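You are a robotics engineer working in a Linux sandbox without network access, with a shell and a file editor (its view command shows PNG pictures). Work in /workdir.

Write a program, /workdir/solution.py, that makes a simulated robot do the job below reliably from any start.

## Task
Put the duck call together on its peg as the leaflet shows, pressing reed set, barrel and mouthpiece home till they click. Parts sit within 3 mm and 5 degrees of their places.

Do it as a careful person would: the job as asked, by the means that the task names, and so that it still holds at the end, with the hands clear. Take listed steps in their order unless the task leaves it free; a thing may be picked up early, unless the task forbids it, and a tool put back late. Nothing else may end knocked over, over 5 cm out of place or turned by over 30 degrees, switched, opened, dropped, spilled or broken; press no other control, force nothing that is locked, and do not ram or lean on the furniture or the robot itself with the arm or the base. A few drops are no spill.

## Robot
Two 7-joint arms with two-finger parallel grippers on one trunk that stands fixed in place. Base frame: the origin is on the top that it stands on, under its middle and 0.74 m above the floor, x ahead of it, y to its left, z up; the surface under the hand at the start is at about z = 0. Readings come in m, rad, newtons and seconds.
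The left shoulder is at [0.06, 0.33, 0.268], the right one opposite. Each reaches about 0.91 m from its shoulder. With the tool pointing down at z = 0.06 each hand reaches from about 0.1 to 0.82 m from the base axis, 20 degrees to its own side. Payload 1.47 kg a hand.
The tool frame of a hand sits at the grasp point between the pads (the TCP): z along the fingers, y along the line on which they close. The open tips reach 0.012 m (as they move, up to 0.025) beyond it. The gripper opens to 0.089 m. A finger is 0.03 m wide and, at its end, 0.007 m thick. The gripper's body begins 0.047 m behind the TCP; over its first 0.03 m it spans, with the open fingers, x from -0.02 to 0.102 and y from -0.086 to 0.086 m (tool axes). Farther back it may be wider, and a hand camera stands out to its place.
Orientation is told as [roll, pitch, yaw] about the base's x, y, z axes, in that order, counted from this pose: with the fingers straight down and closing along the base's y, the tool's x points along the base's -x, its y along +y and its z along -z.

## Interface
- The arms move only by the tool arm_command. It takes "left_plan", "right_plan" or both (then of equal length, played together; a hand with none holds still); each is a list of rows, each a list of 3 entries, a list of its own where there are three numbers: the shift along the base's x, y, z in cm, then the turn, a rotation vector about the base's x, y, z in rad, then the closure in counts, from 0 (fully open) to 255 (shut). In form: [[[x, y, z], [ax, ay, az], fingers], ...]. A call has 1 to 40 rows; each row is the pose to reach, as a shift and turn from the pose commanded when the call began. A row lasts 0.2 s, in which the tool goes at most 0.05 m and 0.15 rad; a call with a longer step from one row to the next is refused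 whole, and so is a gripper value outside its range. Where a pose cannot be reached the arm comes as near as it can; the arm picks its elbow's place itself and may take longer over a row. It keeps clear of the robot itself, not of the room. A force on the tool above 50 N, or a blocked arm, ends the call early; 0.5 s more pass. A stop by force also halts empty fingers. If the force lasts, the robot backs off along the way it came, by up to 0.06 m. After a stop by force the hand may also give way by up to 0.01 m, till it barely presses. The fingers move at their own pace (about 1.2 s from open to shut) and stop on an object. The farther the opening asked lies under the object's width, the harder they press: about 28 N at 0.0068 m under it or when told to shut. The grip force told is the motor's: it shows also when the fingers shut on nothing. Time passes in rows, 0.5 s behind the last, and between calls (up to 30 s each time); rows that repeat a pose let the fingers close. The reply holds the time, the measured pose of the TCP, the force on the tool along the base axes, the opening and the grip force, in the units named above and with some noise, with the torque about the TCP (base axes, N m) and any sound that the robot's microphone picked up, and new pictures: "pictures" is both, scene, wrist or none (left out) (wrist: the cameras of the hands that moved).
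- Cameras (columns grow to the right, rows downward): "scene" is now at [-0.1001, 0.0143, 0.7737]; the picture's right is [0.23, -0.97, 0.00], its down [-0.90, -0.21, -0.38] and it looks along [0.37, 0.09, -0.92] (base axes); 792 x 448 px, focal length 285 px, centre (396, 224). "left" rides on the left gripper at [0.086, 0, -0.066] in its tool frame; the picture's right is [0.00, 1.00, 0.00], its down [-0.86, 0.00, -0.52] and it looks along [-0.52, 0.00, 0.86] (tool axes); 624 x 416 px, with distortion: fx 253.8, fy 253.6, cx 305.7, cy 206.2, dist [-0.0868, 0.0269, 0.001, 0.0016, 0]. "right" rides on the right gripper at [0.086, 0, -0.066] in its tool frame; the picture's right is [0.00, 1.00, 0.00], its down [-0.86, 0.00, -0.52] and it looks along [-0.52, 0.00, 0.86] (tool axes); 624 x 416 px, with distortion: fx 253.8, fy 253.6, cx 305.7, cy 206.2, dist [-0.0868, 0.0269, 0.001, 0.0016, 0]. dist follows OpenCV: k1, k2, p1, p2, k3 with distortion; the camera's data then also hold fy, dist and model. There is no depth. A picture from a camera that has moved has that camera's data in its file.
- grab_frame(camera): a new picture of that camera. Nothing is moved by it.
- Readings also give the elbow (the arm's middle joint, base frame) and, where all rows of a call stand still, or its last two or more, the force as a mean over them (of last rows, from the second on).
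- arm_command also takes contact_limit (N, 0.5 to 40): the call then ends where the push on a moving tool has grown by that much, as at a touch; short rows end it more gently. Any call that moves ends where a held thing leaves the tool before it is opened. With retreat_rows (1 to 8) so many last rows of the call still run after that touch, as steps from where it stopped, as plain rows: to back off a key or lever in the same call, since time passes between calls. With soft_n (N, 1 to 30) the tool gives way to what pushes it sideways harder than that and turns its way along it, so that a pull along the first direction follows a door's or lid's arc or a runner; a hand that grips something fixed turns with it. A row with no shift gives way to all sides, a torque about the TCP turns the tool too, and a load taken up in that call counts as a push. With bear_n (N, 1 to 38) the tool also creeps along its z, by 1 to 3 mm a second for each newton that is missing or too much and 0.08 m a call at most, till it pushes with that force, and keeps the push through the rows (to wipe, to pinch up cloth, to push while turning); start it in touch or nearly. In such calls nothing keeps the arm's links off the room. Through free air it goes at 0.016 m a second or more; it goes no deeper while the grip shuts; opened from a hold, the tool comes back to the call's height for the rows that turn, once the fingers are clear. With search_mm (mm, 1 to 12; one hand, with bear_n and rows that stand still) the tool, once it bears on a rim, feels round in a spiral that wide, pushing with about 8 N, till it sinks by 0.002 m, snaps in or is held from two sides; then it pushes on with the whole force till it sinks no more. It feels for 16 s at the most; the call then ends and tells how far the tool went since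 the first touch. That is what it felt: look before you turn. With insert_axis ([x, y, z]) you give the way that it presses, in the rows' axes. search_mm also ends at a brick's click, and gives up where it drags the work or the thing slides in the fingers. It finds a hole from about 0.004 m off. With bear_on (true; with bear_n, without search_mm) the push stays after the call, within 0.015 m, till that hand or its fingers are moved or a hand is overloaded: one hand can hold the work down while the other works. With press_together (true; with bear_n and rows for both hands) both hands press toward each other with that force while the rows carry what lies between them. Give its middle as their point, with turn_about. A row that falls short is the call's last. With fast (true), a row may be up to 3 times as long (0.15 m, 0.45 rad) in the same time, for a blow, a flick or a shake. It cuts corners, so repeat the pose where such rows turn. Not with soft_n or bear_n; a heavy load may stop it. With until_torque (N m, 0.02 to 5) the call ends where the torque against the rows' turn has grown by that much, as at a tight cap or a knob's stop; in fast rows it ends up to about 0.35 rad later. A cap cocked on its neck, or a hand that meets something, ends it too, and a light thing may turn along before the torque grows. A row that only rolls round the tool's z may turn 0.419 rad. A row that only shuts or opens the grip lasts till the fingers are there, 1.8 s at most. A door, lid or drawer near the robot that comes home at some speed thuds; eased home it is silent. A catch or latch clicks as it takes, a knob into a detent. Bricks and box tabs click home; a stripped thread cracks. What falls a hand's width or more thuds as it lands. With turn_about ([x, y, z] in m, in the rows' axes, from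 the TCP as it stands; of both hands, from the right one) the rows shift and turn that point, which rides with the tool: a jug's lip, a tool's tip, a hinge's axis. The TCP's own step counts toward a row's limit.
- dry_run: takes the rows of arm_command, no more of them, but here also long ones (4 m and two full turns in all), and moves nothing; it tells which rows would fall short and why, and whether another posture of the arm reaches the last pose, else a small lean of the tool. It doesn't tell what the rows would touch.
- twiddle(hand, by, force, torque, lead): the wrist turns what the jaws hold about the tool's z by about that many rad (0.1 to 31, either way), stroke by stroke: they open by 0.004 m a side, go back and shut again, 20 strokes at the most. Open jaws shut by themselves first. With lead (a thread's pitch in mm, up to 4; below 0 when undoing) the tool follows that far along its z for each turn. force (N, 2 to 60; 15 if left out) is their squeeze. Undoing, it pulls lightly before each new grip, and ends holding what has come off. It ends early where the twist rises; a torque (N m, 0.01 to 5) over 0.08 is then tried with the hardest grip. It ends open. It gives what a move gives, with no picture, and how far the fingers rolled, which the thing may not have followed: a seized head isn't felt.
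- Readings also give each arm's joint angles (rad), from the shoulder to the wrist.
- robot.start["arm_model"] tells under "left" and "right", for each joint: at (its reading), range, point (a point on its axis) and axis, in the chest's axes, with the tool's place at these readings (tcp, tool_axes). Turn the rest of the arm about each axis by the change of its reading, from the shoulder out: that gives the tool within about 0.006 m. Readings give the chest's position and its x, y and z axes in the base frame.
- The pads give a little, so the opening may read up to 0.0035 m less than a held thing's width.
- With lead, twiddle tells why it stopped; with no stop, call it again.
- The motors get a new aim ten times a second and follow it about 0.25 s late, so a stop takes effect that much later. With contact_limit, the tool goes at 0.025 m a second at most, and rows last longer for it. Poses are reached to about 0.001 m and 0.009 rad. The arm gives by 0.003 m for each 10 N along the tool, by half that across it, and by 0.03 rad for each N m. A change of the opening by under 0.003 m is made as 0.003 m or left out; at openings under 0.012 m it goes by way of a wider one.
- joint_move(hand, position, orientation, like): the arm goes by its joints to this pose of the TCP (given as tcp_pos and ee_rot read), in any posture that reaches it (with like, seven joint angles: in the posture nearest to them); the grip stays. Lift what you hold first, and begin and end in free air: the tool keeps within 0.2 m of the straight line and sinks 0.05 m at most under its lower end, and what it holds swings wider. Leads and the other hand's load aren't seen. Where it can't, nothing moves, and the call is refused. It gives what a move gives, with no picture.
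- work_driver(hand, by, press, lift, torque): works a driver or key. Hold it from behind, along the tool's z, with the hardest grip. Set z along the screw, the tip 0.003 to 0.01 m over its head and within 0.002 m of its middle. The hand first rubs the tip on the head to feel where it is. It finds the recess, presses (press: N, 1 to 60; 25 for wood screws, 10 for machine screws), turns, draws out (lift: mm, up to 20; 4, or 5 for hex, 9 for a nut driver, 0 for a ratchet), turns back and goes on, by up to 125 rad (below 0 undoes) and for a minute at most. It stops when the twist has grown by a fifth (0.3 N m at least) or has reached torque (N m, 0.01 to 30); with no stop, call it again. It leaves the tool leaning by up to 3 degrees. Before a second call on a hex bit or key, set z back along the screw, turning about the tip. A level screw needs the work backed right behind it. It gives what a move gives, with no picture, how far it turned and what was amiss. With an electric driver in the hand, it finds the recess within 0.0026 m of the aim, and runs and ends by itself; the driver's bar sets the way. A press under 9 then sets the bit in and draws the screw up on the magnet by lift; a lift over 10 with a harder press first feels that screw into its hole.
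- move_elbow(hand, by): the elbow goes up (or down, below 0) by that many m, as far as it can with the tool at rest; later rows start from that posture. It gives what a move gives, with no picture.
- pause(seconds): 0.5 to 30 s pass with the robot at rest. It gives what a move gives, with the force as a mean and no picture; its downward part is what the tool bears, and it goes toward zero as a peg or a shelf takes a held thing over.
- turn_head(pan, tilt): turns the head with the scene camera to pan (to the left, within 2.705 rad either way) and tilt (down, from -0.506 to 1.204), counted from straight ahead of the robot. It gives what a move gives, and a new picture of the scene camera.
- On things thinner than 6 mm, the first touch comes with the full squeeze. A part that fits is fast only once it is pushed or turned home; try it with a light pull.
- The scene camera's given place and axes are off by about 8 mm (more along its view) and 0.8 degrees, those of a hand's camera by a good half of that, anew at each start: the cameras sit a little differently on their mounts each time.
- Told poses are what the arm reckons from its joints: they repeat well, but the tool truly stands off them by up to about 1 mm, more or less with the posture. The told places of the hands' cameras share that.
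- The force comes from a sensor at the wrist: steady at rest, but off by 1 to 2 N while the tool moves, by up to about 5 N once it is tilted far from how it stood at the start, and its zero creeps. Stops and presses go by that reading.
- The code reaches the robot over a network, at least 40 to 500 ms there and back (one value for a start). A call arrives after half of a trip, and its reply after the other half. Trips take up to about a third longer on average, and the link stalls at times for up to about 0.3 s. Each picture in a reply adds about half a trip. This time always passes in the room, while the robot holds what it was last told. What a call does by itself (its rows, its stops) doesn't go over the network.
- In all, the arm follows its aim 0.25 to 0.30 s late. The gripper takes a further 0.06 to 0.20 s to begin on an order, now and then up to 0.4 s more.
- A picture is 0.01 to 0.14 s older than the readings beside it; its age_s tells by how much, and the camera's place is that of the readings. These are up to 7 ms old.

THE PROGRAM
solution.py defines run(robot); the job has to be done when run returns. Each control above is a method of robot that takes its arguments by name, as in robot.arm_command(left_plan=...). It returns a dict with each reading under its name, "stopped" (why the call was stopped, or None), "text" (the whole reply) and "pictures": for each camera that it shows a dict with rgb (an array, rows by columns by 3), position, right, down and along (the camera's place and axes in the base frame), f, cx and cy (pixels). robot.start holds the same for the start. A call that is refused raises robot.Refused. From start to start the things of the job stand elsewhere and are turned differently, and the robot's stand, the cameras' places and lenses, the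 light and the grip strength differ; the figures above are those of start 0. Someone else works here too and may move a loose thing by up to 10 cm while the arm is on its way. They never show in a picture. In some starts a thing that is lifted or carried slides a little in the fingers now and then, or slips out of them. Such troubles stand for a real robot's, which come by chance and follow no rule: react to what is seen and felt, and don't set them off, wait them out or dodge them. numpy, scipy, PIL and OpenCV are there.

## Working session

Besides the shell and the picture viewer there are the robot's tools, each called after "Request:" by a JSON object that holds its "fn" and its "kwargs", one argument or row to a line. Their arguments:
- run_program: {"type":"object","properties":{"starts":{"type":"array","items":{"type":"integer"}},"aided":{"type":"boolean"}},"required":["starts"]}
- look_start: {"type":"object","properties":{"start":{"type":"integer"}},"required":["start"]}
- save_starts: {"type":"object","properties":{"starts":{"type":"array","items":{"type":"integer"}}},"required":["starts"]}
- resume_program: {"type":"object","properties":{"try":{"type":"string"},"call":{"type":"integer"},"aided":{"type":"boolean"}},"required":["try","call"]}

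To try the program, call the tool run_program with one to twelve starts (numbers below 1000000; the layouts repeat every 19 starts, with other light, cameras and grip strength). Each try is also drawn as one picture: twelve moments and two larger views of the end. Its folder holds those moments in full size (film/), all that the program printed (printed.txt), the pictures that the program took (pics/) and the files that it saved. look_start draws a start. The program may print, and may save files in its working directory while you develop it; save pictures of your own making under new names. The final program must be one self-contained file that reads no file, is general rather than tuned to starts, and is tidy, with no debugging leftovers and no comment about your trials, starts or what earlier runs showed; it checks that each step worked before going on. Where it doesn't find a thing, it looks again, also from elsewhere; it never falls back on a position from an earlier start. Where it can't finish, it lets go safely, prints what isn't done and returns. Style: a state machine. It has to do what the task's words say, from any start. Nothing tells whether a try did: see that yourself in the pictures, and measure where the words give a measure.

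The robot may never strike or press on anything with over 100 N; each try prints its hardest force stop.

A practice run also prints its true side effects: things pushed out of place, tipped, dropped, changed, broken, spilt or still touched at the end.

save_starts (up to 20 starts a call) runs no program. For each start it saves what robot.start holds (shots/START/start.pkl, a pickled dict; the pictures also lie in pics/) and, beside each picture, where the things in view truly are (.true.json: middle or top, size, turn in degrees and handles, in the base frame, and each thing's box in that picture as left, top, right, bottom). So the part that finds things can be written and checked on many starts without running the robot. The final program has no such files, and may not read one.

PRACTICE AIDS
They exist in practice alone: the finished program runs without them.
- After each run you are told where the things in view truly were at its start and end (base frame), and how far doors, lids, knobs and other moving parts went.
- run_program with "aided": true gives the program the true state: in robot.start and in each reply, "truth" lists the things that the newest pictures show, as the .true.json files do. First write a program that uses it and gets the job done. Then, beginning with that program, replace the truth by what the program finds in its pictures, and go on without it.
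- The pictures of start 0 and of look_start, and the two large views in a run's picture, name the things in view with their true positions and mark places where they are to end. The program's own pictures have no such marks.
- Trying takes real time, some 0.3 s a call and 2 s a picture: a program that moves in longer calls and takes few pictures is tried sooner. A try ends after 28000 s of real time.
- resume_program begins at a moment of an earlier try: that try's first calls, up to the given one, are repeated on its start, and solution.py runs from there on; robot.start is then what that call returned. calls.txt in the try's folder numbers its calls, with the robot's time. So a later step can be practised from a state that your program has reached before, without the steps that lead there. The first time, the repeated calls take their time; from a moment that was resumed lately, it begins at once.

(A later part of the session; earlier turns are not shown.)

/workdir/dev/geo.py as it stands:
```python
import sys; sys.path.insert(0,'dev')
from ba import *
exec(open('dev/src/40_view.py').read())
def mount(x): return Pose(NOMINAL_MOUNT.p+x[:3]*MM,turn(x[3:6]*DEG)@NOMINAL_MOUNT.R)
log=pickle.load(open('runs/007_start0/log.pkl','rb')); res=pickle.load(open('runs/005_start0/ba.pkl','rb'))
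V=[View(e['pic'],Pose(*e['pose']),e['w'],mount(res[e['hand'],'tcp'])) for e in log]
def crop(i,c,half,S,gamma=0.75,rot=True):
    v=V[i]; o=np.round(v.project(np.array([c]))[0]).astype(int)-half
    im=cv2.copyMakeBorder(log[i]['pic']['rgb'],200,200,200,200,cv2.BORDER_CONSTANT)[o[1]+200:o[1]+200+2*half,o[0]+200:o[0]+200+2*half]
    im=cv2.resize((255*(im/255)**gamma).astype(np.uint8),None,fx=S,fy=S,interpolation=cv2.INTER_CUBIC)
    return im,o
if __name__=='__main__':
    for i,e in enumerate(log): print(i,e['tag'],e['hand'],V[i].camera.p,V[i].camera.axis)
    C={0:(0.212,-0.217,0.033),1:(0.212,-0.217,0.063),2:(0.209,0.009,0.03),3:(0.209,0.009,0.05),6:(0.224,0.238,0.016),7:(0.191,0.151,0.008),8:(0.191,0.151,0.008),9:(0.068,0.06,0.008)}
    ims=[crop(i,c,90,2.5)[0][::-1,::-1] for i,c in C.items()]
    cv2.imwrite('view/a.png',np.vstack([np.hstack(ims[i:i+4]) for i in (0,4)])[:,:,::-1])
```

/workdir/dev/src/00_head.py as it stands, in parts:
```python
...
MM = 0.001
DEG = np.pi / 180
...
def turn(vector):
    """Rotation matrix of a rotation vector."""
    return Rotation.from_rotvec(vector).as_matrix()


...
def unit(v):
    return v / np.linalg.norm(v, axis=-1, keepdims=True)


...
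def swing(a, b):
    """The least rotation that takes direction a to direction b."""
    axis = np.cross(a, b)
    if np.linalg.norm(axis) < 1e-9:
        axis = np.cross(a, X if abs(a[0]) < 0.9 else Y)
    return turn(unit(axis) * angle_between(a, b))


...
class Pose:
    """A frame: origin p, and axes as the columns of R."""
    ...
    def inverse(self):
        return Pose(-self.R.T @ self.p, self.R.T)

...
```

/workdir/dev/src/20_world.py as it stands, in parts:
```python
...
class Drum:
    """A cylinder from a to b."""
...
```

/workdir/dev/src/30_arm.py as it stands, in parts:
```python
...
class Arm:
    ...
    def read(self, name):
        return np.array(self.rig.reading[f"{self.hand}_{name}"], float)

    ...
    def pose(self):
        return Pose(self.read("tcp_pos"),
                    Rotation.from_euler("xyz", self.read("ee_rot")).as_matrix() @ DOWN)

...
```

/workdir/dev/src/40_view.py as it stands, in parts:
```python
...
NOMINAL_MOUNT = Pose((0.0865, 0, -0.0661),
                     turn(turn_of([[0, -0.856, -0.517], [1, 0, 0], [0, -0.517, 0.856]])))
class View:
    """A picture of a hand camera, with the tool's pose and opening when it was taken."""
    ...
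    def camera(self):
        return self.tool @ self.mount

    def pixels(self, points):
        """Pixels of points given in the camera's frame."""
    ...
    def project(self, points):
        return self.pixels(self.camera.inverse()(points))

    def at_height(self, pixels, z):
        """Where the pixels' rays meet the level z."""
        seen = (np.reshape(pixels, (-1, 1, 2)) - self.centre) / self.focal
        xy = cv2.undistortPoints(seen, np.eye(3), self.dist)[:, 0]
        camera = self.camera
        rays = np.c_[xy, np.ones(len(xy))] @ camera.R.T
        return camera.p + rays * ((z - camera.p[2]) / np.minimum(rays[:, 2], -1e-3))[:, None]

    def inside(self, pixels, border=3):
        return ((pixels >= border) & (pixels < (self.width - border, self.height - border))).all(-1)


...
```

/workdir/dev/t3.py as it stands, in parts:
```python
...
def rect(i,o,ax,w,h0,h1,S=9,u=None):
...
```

```bash
cd /workdir
cat > dev/src/25_parts.py <<'EOF'


# ---------------------------------------------------------------- the things on the bench

def turned(profile, arc=np.pi, count=36):
    """Convex pieces of a solid of revolution from (height, radius) pairs in mm."""
    a = np.linspace(-arc, arc, count + 1)
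    rings = [np.c_[r * np.cos(a), r * np.sin(a), np.full(len(a), z)] * MM for z, r in profile]
    return [np.vstack([low, high]) for low, high in zip(rings, rings[1:]) if high[0, 2] > low[0, 2]]


def brick(low, high):
    """The corners of a box given in mm."""
    return np.stack(np.meshgrid(*zip(low, high)), -1).reshape(-1, 3) * MM


class Part:
    """A turned part. Its frame lies in its lower end, with z along it as it is to stand.

    Figures are given in mm. profile: (height, radius) pairs; hold: the height at which it is
    gripped; clear, seat: the height of its lower end over the bench where it passes the top of
    the stack, and where it is home.
    """

    def __init__(self, name, profile, hold, clear, seat, clicks, pieces=None):
        self.name, self.clicks = name, clicks
        self.pieces = pieces or turned(profile)
        self.profile = np.array(profile) * MM
        self.hold, self.clear, self.seat = hold * MM, clear * MM, seat * MM
        self.length, self.radius = self.profile.max(0)
        self.width = 2 * self.radius_at(self.hold)

    def radius_at(self, height):
        return np.interp(height, *self.profile.T)

    def shape(self, pose):
        return Drum(pose.p, pose.p + self.length * pose.axis, self.radius)

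    def balls(self, pose):
        heights = np.linspace(self.radius / 2, self.length - self.radius / 2, 4)
        return np.c_[pose.p + heights[:, None] * pose.axis, np.full(4, self.radius)]


BLOCK_TOP, PEG_TOP = 0.018, 0.046
INSERT = Part("insert", [(0, 15.8), (3, 15.8), (12, 13.0), (20, 11.5), (29, 11.5), (35, 14.5),
                         (45, 14.5), (45, 9.5), (60, 9.5), (63, 8.5)], 41, 46, 18, False)
REED_BODY = [(0, 4.8), (3, 6.0), (13.5, 6.0), (13.5, 7.8), (27, 7.8)]
REED = Part("reed set", REED_BODY + [(56, 7.8)], 27, 81, 68, True,
            turned(REED_BODY) + turned([(27, 7.4), (37, 7.4)])
            + [-piece * (1, 1, -1) for piece in turned([(37, 7.6), (56, 7.6)], 1.7, 18)])
BARREL = Part("barrel", [(0, 14.5), (3, 16.2), (14, 16.2), (21, 14.0), (28, 16.2), (50, 16.2),
                         (50, 12.5), (69, 12.5), (72, 11.3)], 38, 124, 63.5, True)
BAND = Part("band", [(0, 17.3), (12, 17.3)], 7, 135.5, 113.5, False)
MOUTHPIECE = Part("mouthpiece", [(0, 16.2), (8, 16.2), (19, 12.6), (24, 13.6), (26, 13.4),
                                 (28, 11.5)], 7, 135.5, 125.5, True)
PARTS = (INSERT, REED, BARREL, BAND, MOUTHPIECE)
EOF
cat >> dev/src/40_view.py <<'EOF'


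def hull_of(corners):
    """A convex piece in the camera's frame: its outline's corners, in 3D and on the plane z = 1."""
    flat = corners[:, :2] / np.maximum(corners[:, 2:], 0.005)
    order = cv2.convexHull(np.float32(1000 * flat), returnPoints=False)[:, 0]
    return corners[order], flat[order]


def depth_inside(flat_points, hulls):
    """How deep each point lies inside each of the flat hulls (below zero: outside)."""
    sides = np.vstack([np.roll(flat, -1, 0) - flat for flat in hulls])
    inward = np.c_[-sides[:, 1], sides[:, 0]] / np.maximum(np.hypot(*sides.T), 1e-12)[:, None]
    depth = flat_points @ inward.T - (inward * np.vstack(hulls)).sum(1)
    return np.minimum.reduceat(depth, np.cumsum([0] + [len(flat) for flat in hulls[:-1]]), axis=1)


def outline(view, pieces, pose, spacing=2.0):
    """Points (in the body's frame) on the outer edge of a body, and their normals in the picture."""
    to_camera = view.camera.inverse() @ pose
    hulls = [hull_of(to_camera(piece)) for piece in pieces]
    points, sides = [], []
    for corners, flat in hulls:
        way = np.r_[0, np.cumsum(np.hypot(*(np.roll(flat, -1, 0) - flat).T))] * view.focal[0]
        at = np.interp(np.arange(spacing / 2, way[-1], spacing), way, np.arange(len(way)))
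        k = at.astype(int) % len(corners)
        side = corners[(k + 1) % len(corners)] - corners[k]
        points.append(corners[k] + (at % 1)[:, None] * side)
        sides.append(side)
    points, sides = np.vstack(points), np.vstack(sides)
    flat = points[:, :2] / np.maximum(points[:, 2:], 0.005)
    outer = depth_inside(flat, [flat for _, flat in hulls]).max(1) < 0.05 / view.focal[0]
    points, sides = points[outer], sides[outer]
    along = view.pixels(points + 1e-4 * unit(sides)) - view.pixels(points)
    along /= np.maximum(np.linalg.norm(along, axis=1, keepdims=True), 1e-9)
    return to_camera.inverse()(points), np.c_[along[:, 1], -along[:, 0]]


def paint(view, pieces, pose, mask=None, value=1):
    """Fills in a body's silhouette."""
    mask = np.zeros((view.height, view.width), np.uint8) if mask is None else mask
    to_camera = view.camera.inverse() @ pose
    for piece in pieces:
        corners = to_camera(piece)
        if corners[:, 2].max() > 0.01:
            corners = hull_of(corners)[0]
            if len(corners) < 12:
                corners = np.linspace(corners, np.roll(corners, -1, 0), 8, axis=1).reshape(-1, 3)
            cv2.fillPoly(mask, [np.int32(np.round(16 * view.pixels(corners)))], value, shift=4)
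    return mask
EOF
cat > dev/data.py <<'EOF'
import sys,glob,pickle,os; sys.path.insert(0,'/workdir/dev')
for f in sorted(glob.glob('/workdir/dev/src/*.py')): exec(compile(open(f).read(),f,'exec'))
np.set_printoptions(precision=3,suppress=True,linewidth=200)
TN={'insert':'call insert','reed set':'reed set','barrel':'call barrel','band':'brass band','mouthpiece':'mouthpiece'}
def ba_mount(x): return Pose(NOMINAL_MOUNT.p+x[:3]*MM,turn(x[3:6]*DEG)@NOMINAL_MOUNT.R)
def true_pose(part,T):
    t=[t for t in T if t['name']==TN[part.name]]
    if not t: return None
    t=t[0]; a=(t['yaw']-90)*DEG; k=t['tilt']*DEG
    ax=np.array([np.cos(a)*np.sin(k),np.sin(a)*np.sin(k),np.cos(k)])
    if part is REED: ax[:2]*=-1
    R=swing(Z,ax)
    if part is REED and abs(ax[2])<0.5: R=np.c_[unit(Z-ax*ax[2]),np.cross(ax,unit(Z-ax*ax[2])),ax]
    return Pose(np.array(t['centre'])-ax*part.length/2,R)
def load006(s):
    L=pickle.load(open(f'/workdir/runs/006_start{s}/log.pkl','rb')); R=pickle.load(open(f'/workdir/runs/006_start{s}/ba.pkl','rb'))
    for e in L: e['mount']=ba_mount(R[e['hand'],'tcp'])
    return L
def view_of(e,mount=None): return View(e['pic'],Pose(*e['pose']),e['w'],mount or e['mount'])
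def dots(im,uv,S,o=(0,0),c=(255,0,255)):
    for q in uv: cv2.circle(im,tuple(np.round((q-o+.5)*S-.5).astype(int).tolist()),1,c,-1)
def zoom(rgb,c,half,S):
    o=np.round(c).astype(int)-half; o=np.clip(o,-250,[800,600]); im=cv2.copyMakeBorder(rgb,400,400,400,400,cv2.BORDER_CONSTANT)[o[1]+400:o[1]+400+2*half,o[0]+400:o[0]+400+2*half]
    return cv2.resize((255*(np.clip(im,0,255)/255)**0.75).astype(np.uint8),None,fx=S,fy=S,interpolation=cv2.INTER_CUBIC),o
def sheet(ims,cols,path='/workdir/view/a.png'):
    ims=list(ims)+[0*ims[0]]*(-len(ims)%cols); cv2.imwrite(path,np.vstack([np.hstack(ims[i:i+cols]) for i in range(0,len(ims),cols)])[:,:,::-1])
EOF
cat > dev/t8.py <<'EOF'
from data import *
import time
ims=[]
for s in (1,2,4,5):
    L=load006(s)
    for part in PARTS:
        for e in [e for e in L if e['tag']==TN[part.name]][:2]:
            v=view_of(e); P=true_pose(part,e['truth']); t=time.time(); pts,n=outline(v,part.pieces,P); dt=time.time()-t; uv=v.project(P(pts))
            im,o=zoom(e['pic']['rgb'],uv.mean(0),72,1.25); dots(im,uv,1.25,o); dots(im,(uv+4*n)[::5],1.25,o,(0,255,255)); ims.append(im)
    print(s,[np.median(e['pic']['rgb'][100:250,200:400].reshape(-1,3),0).tolist() for e in L if e['hand']=='left'][:12])
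print(dt); sheet(ims,10)
EOF
python3 dev/t8.py
```

```text
1 [[136.0, 108.0, 65.0], [150.0, 115.0, 67.0], [136.0, 107.0, 63.0], [132.0, 98.0, 53.0], [127.0, 100.0, 56.0], [127.0, 98.0, 58.0], [136.0, 101.0, 61.0], [142.0, 110.0, 65.0], [141.0, 110.0, 66.0], [127.0, 101.0, 59.0], [132.0, 105.0, 59.0], [153.0, 124.0, 77.0]]
2 [[157.0, 132.0, 87.0], [135.0, 108.0, 68.0], [128.0, 106.0, 68.0], [134.0, 112.0, 69.0], [142.0, 119.0, 74.0], [133.0, 111.0, 71.0], [146.0, 118.0, 79.0], [130.0, 108.0, 69.0], [141.0, 115.0, 72.0], [147.0, 123.0, 78.0], [131.0, 109.0, 69.0], [136.0, 115.0, 72.0]]
4 [[144.0, 122.0, 73.0], [128.0, 107.0, 60.0], [127.0, 107.0, 59.0], [124.0, 105.0, 58.0], [145.0, 121.0, 69.0], [133.0, 112.0, 63.0], [125.0, 105.0, 60.0], [148.0, 122.0, 70.0], [145.0, 123.0, 71.0], [133.0, 111.0, 62.0], [124.0, 104.0, 54.0], [137.0, 116.0, 67.0]]
5 [[186.0, 147.0, 92.0], [161.0, 121.0, 71.0], [180.0, 139.0, 86.0], [153.0, 118.0, 68.0], [164.0, 129.0, 76.0], [168.0, 130.0, 81.0], [164.0, 124.0, 79.0], [157.0, 121.0, 75.0], [161.0, 123.0, 73.0], [139.0, 104.0, 59.0], [160.0, 121.0, 73.0], [160.0, 127.0, 75.0]]
0.0007352828979492188
```

View /workdir/view/a.png

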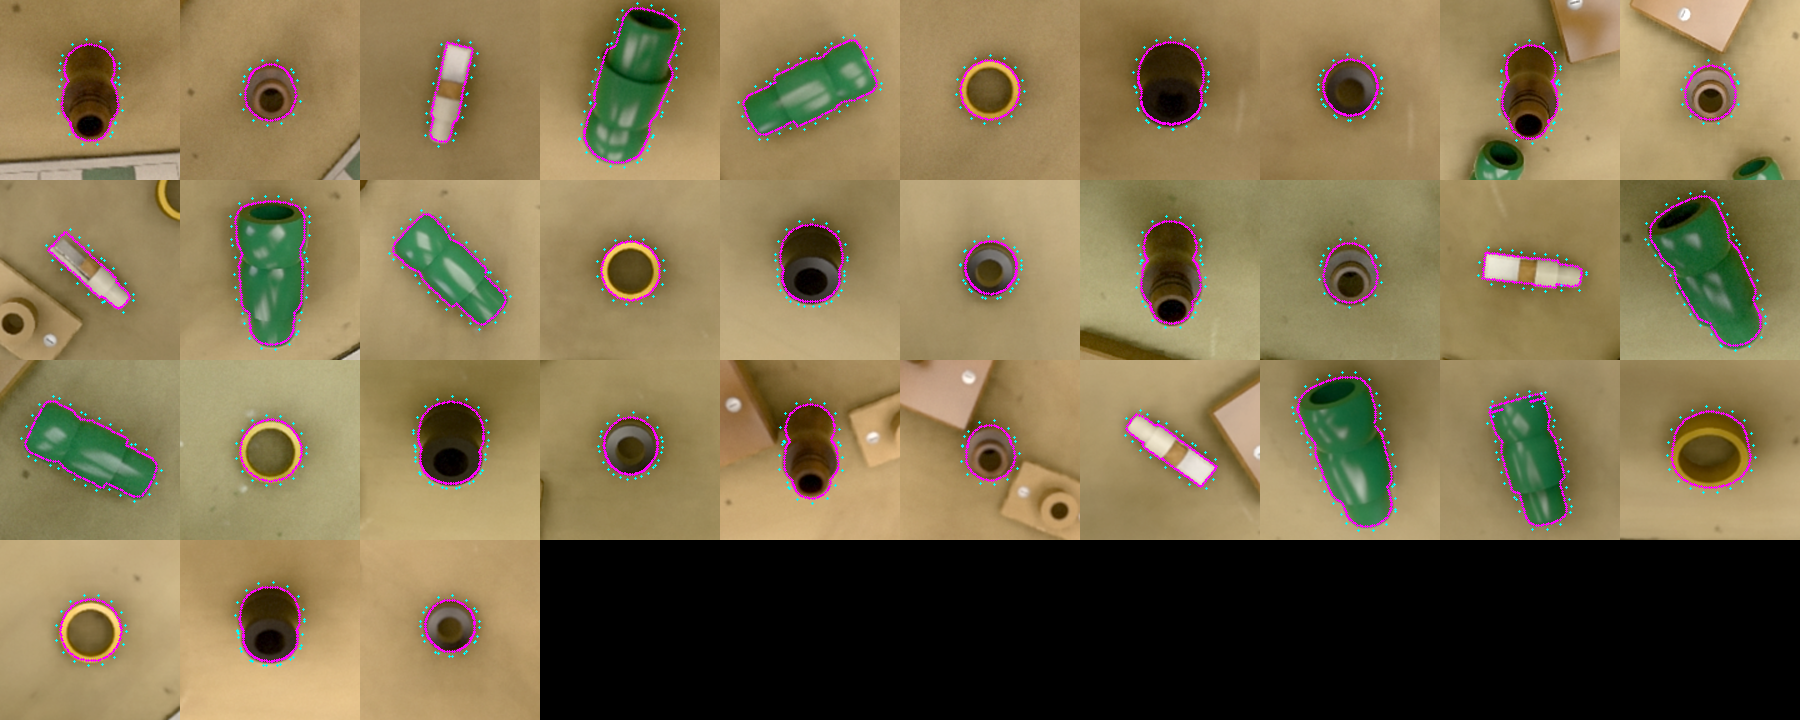

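```bash
cd /workdir && python3 - <<'EOF'
p='dev/src/40_view.py'; s=open(p).read()
s=s.replace('''    order = cv2.convexHull(np.float32(1000 * flat), returnPoints=False)[:, 0]
    return corners[order], flat[order]''','''    order = cv2.convexHull(np.float32(1000 * flat), returnPoints=False)[:, 0]
    order = order[np.abs(flat[order] - flat[np.roll(order, 1)]).sum(1) > 1e-5]
    return corners[order], flat[order]''')
s=s.replace("/ np.maximum(np.hypot(*sides.T), 1e-12)[:, None]","/ np.hypot(*sides.T)[:, None]")
open(p,'w').write(s)
EOF
cat > dev/t9.py <<'EOF'
from data import *
import matplotlib; matplotlib.use('Agg'); import matplotlib.pyplot as plt
rng=np.random.default_rng(0); D={p.name:[] for p in PARTS}; D['table']=[]; D['near']=[]
for s in range(1,13):
    for e in load006(s):
        v=view_of(e); g=np.stack(np.meshgrid(np.arange(0,624),np.arange(0,416)),-1)
        P=v.at_height(g[::4,::4].reshape(-1,2).astype(float),0).reshape(104,156,3); ok=(P[...,0]>0.06)&(P[...,0]<0.33)&(np.abs(P[...,1])<0.26); ok[58:,:58]=0; ok[58:,94:]=0
        if ok.sum()<500: continue
        ref=np.median(v.rgb[::4,::4][ok],0); c=v.rgb/ref; allm=np.zeros((416,624),np.uint8)
        for part in PARTS:
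            if (s,part.name) in ((3,'barrel'),(11,'barrel'),(12,'insert')): continue
            T=true_pose(part,e['truth'])
            if T is None: continue
            m=paint(v,part.pieces,T); m[232:,:235]=0; m[232:,375:]=0; m[370:]=0; allm|=m
            ring=cv2.dilate(m,np.ones((13,13)))&~cv2.dilate(m,np.ones((7,7))); ring[232:]=0
            if part is BAND:
                a=paint(v,turned([(0,13),(0.1,13)]),T); b=paint(v,turned([(11.9,13),(12,13)]),T); m[(a&b)>0]=0
            m=cv2.erode(m,np.ones((3,3)))
            if e['tag'] in('survey',TN[part.name]) and m.sum()>50:
                D[part.name].append(rng.choice(c[m>0],150)); D['near'].append(rng.choice(c[ring>0],60))
        if e['tag']=='survey': D['table'].append(rng.choice(c[::4,::4][ok&(cv2.dilate(allm,np.ones((9,9)))[::4,::4]==0)],1000))
fig,ax=plt.subplots(2,7,figsize=(20,7))
for i,(k,d) in enumerate(D.items()):
    c=np.vstack(d); L=np.log(c+0.06); col=np.clip(c*[0.6,0.48,0.3],0,1)
    ax[0,i].scatter(L[:,0]-L[:,1],L[:,2]-L[:,1],s=1,c=col); ax[0,i].set(xlim=(-1.2,0.8),ylim=(-2,1.2),title=k); ax[0,i].grid()
    ax[1,i].scatter(L[:,1],L[:,2]-L[:,1],s=1,c=col); ax[1,i].set(xlim=(-2.8,1),ylim=(-2,1.2)); ax[1,i].grid()
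plt.tight_layout(); plt.savefig('view/a.png',dpi=90)
EOF
python3 dev/t9.py
```

```text
Traceback (most recent call last):
  File "/workdir/dev/t9.py", line 2, in <module>
    import matplotlib; matplotlib.use('Agg'); import matplotlib.pyplot as plt
    ^^^^^^^^^^^^^^^^^
ModuleNotFoundError: No module named 'matplotlib'
```

View /workdir/view/a.png

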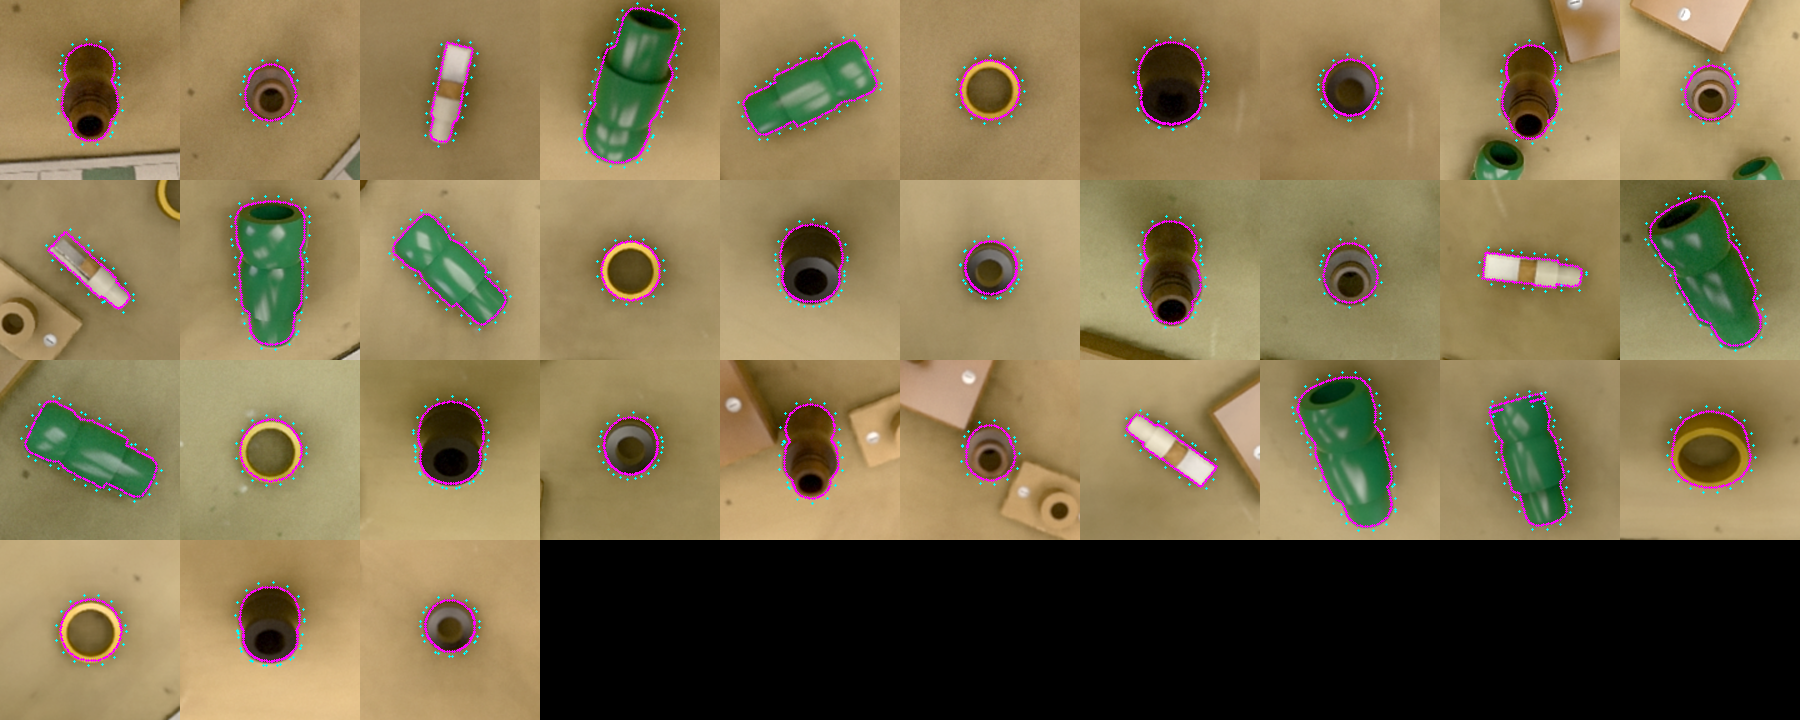

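```bash
cd /workdir && python3 - <<'EOF'
s=open('dev/t9.py').read()
s=s.replace("import matplotlib; matplotlib.use('Agg'); import matplotlib.pyplot as plt\n","")
s=s[:s.index("fig,ax=")]+'''pickle.dump(D,open('/tmp/D.pkl','wb'))
def plot(x,y,col,xl,yl,title):
    im=np.full((330,260,3),255,np.uint8); px=lambda x:np.clip((np.array(x)-xl[0])/(xl[1]-xl[0])*259,0,259).astype(int); py=lambda y:np.clip((yl[1]-np.array(y))/(yl[1]-yl[0])*329,0,329).astype(int)
    for g in np.arange(-3,2,0.5): im[:,px(g)]=(150,150,255) if g==0 else 215; im[py(g)]=(150,150,255) if g==0 else 215
    im[py(y),px(x)]=col; cv2.putText(im,title,(4,14),0,0.5,(0,0,255),1); im[:,0]=0; return im
A=[];B=[]
for k,d in D.items():
    c=np.vstack(d); L=np.log(c+0.06); col=np.clip(c*[150,120,75],0,235)
    A.append(plot(L[:,0]-L[:,1],L[:,2]-L[:,1],col,(-1.5,1),(-2,1.2),k+' r-g / b-g')); B.append(plot(L[:,1],L[:,2]-L[:,1],col,(-2.9,1),(-2,1.2),'g / b-g'))
sheet(A+B,7)
'''
open('dev/t9.py','w').write(s)
EOF
python3 dev/t9.py
```

```text
Traceback (most recent call last):
  File "/workdir/dev/t9.py", line 19, in <module>
    D[part.name].append(rng.choice(c[m>0],150)); D['near'].append(rng.choice(c[ring>0],60))
                                                                  ~~~~~~~~~~^^^^^^^^^^^^^^
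  File "numpy/random/_generator.pyx", line 869, in numpy.random._generator.Generator.choice
ValueError: a cannot be empty unless no samples are taken
```

View /workdir/view/a.png

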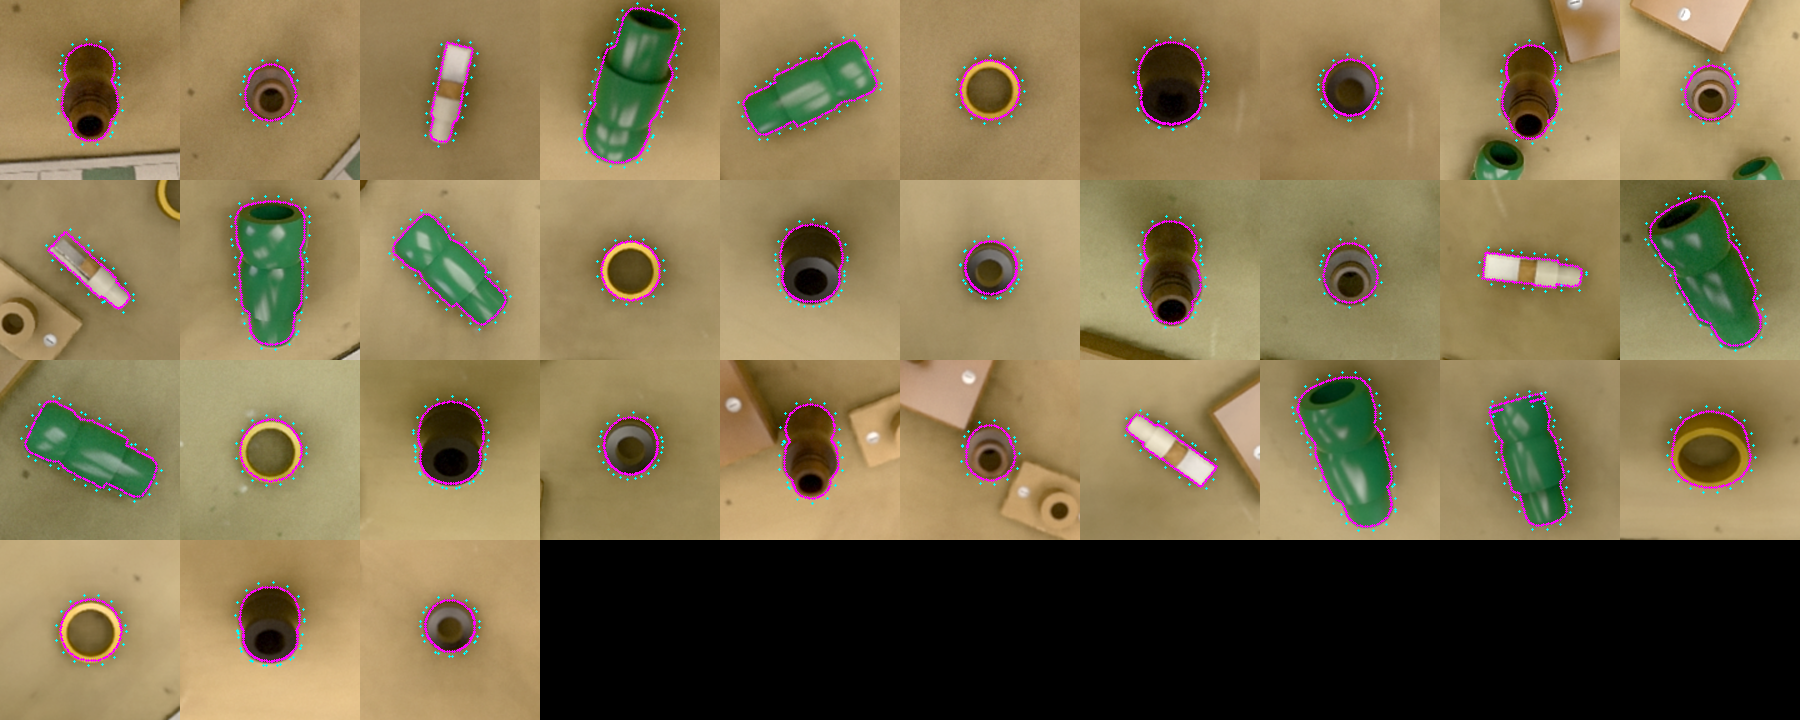

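```bash
cd /workdir && sed -i 's/and m.sum()>50:/and m.sum()>50 and ring.any():/' dev/t9.py && python3 dev/t9.py && echo ok
```

```text
ok
```

View /workdir/view/a.png

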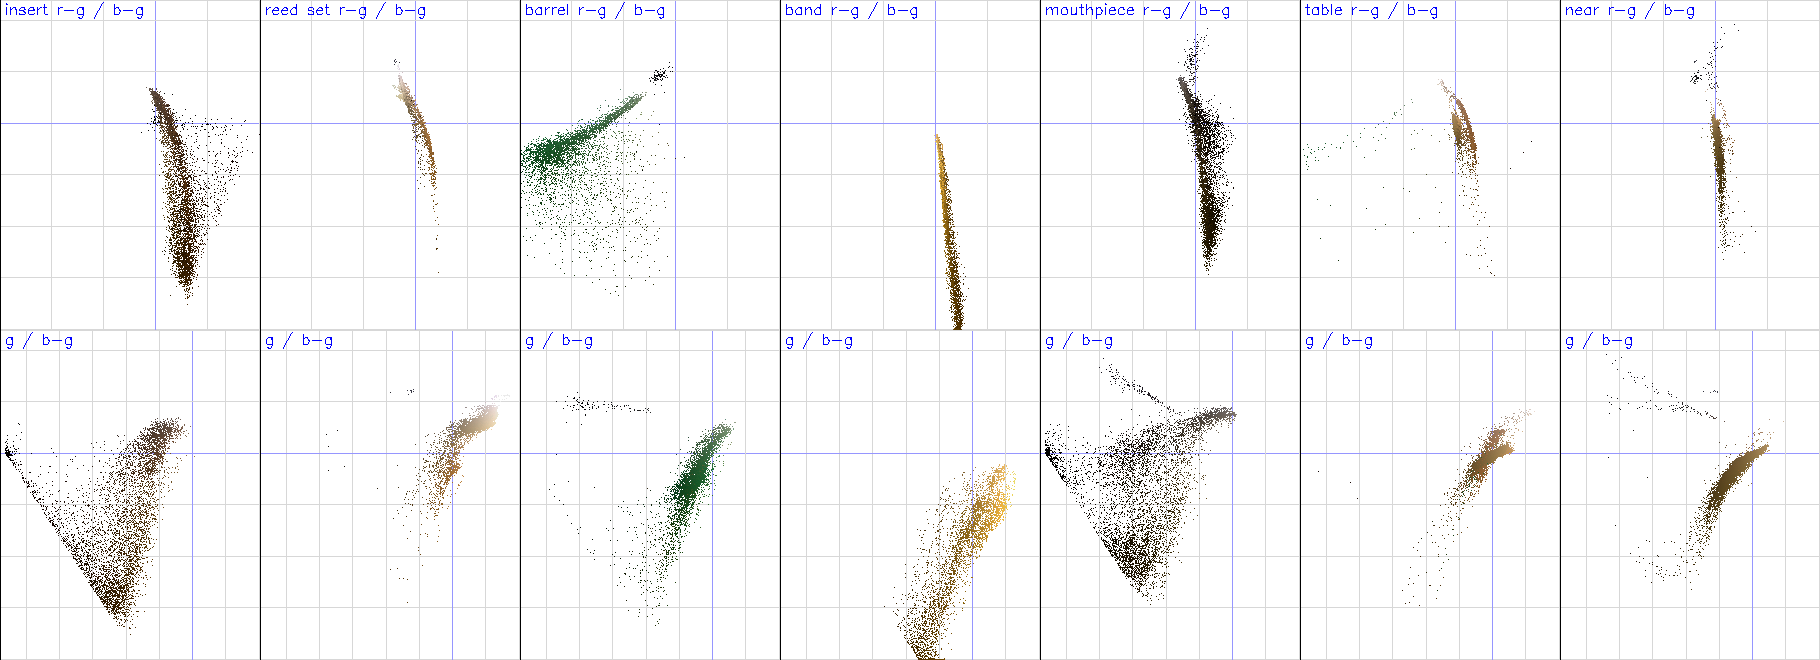

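```bash
cd /workdir && cat > dev/t10.py <<'EOF'
from data import *
D=pickle.load(open('/tmp/D.pkl','rb')); c=np.vstack(D['near']); k=(c[:,1]>0.3)&(c[:,1]<1.3)&(c[:,2]<c[:,1]+0.15)
print(np.polyfit(c[k,1],c[k,0],1),np.polyfit(c[k,1],c[k,2],1))
for lo in np.arange(0.2,1.4,0.15):
    m=(c[:,1]>lo)&(c[:,1]<lo+0.15); print(round(lo+0.075,2),m.sum(),np.percentile(c[m,0]-c[m,1],[5,50,95]),np.percentile(c[m,2]-c[m,1],[5,50,95]))
def feats(v):
    g=np.stack(np.meshgrid(np.arange(0,624,4),np.arange(0,416,4)),-1)
    P=v.at_height(g.reshape(-1,2).astype(float),0).reshape(104,156,3); ok=(P[...,0]>0.06)&(P[...,0]<0.33)&(np.abs(P[...,1])<0.26); ok[58:,:58]=0; ok[58:,94:]=0
    c=v.rgb/np.median(v.rgb[::4,::4][ok],0); r,g,b=np.moveaxis(c,2,0)
    return g,r-g-0.04*(1-g),b-g+0.25*(1-g)
ims=[]
for s,tag,k in ((5,'survey',0),(11,'survey',1),(4,'call insert',0),(5,'brass band',0),(11,'reed set',0)):
    e=[e for e in load006(s) if e['tag']==tag][k]; v=view_of(e); g,red,blue=feats(v)
    show=lambda x,sc:np.clip(np.stack([128+x*sc,128-np.abs(x)*sc*0.5,128-x*sc],-1),0,255).astype(np.uint8)
    sl=(slice(40,330),slice(100,520))
    ims+=[e['pic']['rgb'][sl],np.repeat(np.clip(g*128,0,255).astype(np.uint8)[sl][...,None],3,2),show(red,700)[sl],show(-blue,400)[sl]]
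sheet(ims,4)
EOF
python3 dev/t10.py
```

```text
[0.93  0.065] [ 1.403 -0.397]
0.28 91 [-0.066  0.024  0.056] [-0.259 -0.196  0.221]
0.42 425 [0.001 0.029 0.052] [-0.283 -0.22   0.211]
0.57 1626 [0.007 0.024 0.044] [-0.231 -0.167 -0.111]
0.72 3275 [-0.001  0.013  0.032] [-0.161 -0.097 -0.048]
0.87 4044 [-0.01   0.003  0.018] [-0.087 -0.038 -0.004]
1.02 2229 [-0.018 -0.005  0.009] [-0.032 -0.001  0.036]
1.17 163 [-0.039 -0.018  0.004] [0.014 0.05  0.111]
1.32 4 [-0.061 -0.053 -0.03 ] [0.204 0.222 0.296]
```

View /workdir/view/a.png

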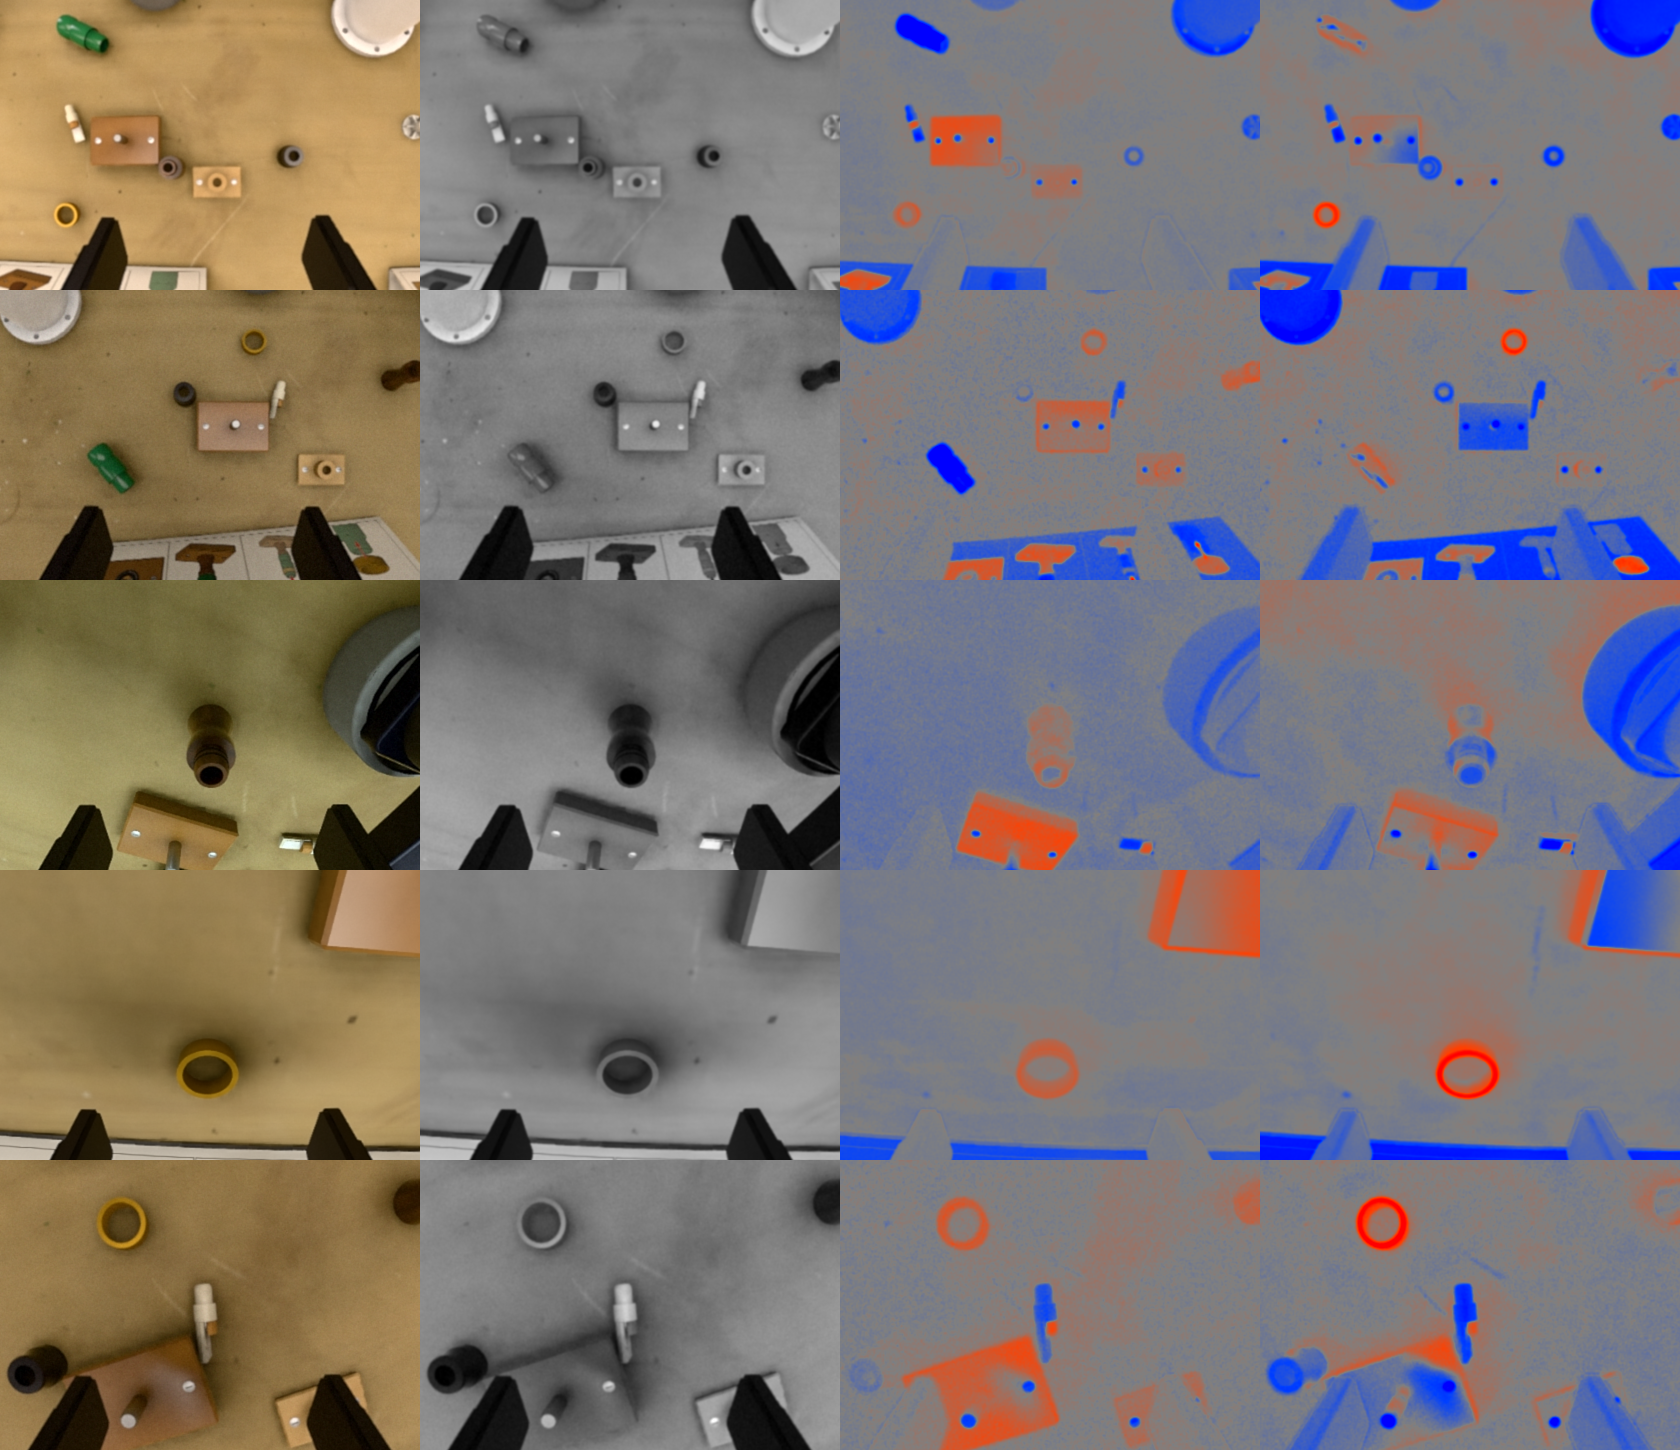

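```bash
cd /workdir && cat > dev/t4.py <<'EOF'
import sys; sys.path.insert(0,'dev')
from t3 import *
import t3
L=pickle.load(open('runs/013_start0/log.pkl','rb')); n=len(log)
for e in L: log.append(e); V.append(View(e['pic'],Pose(*e['pose']),e['w'],mount(res[e['hand'],'tcp'])))
print([(i,V[i].camera.p.round(2).tolist()) for i in range(len(V)) if V[i].inside(V[i].project(np.array([[0.26,0.135,0.01]])),30)[0] and np.linalg.norm(V[i].camera.p-(0.26,0.135,0))<0.2])
A=[rect(7,(0.26,0.135,0.005),X,40,-28,28,S=6,u=-Y),rect(8,(0.26,0.135,0),Z,40,-15,41,S=6),rect(4,(0.26,0.135,0),Z,40,-15,41,S=6)]
B=[rect(3,(0.2,0.01,0.018),X,60,-40,40,S=6,u=-Y),rect(7,(0.26,0.135,0.02),X,20,-20,20,S=6,u=-Y)]
def row(I,W=1500):
    H=max(i.shape[0] for i in I); r=np.hstack([np.pad(i,((0,H-i.shape[0]),(0,0),(0,0))) for i in I]); return np.pad(r,((0,0),(0,W-r.shape[1]),(0,0)))
cv2.imwrite('view/a.png',np.vstack([row(A),row(B)])[:,:,::-1])
EOF
python3 dev/t4.py
```

```text
[(6, [0.23, 0.24, 0.16]), (7, [0.19, 0.15, 0.16]), (8, [0.12, 0.09, 0.05]), (32, [0.12, 0.23, 0.07]), (33, [0.12, 0.23, 0.07])]
```

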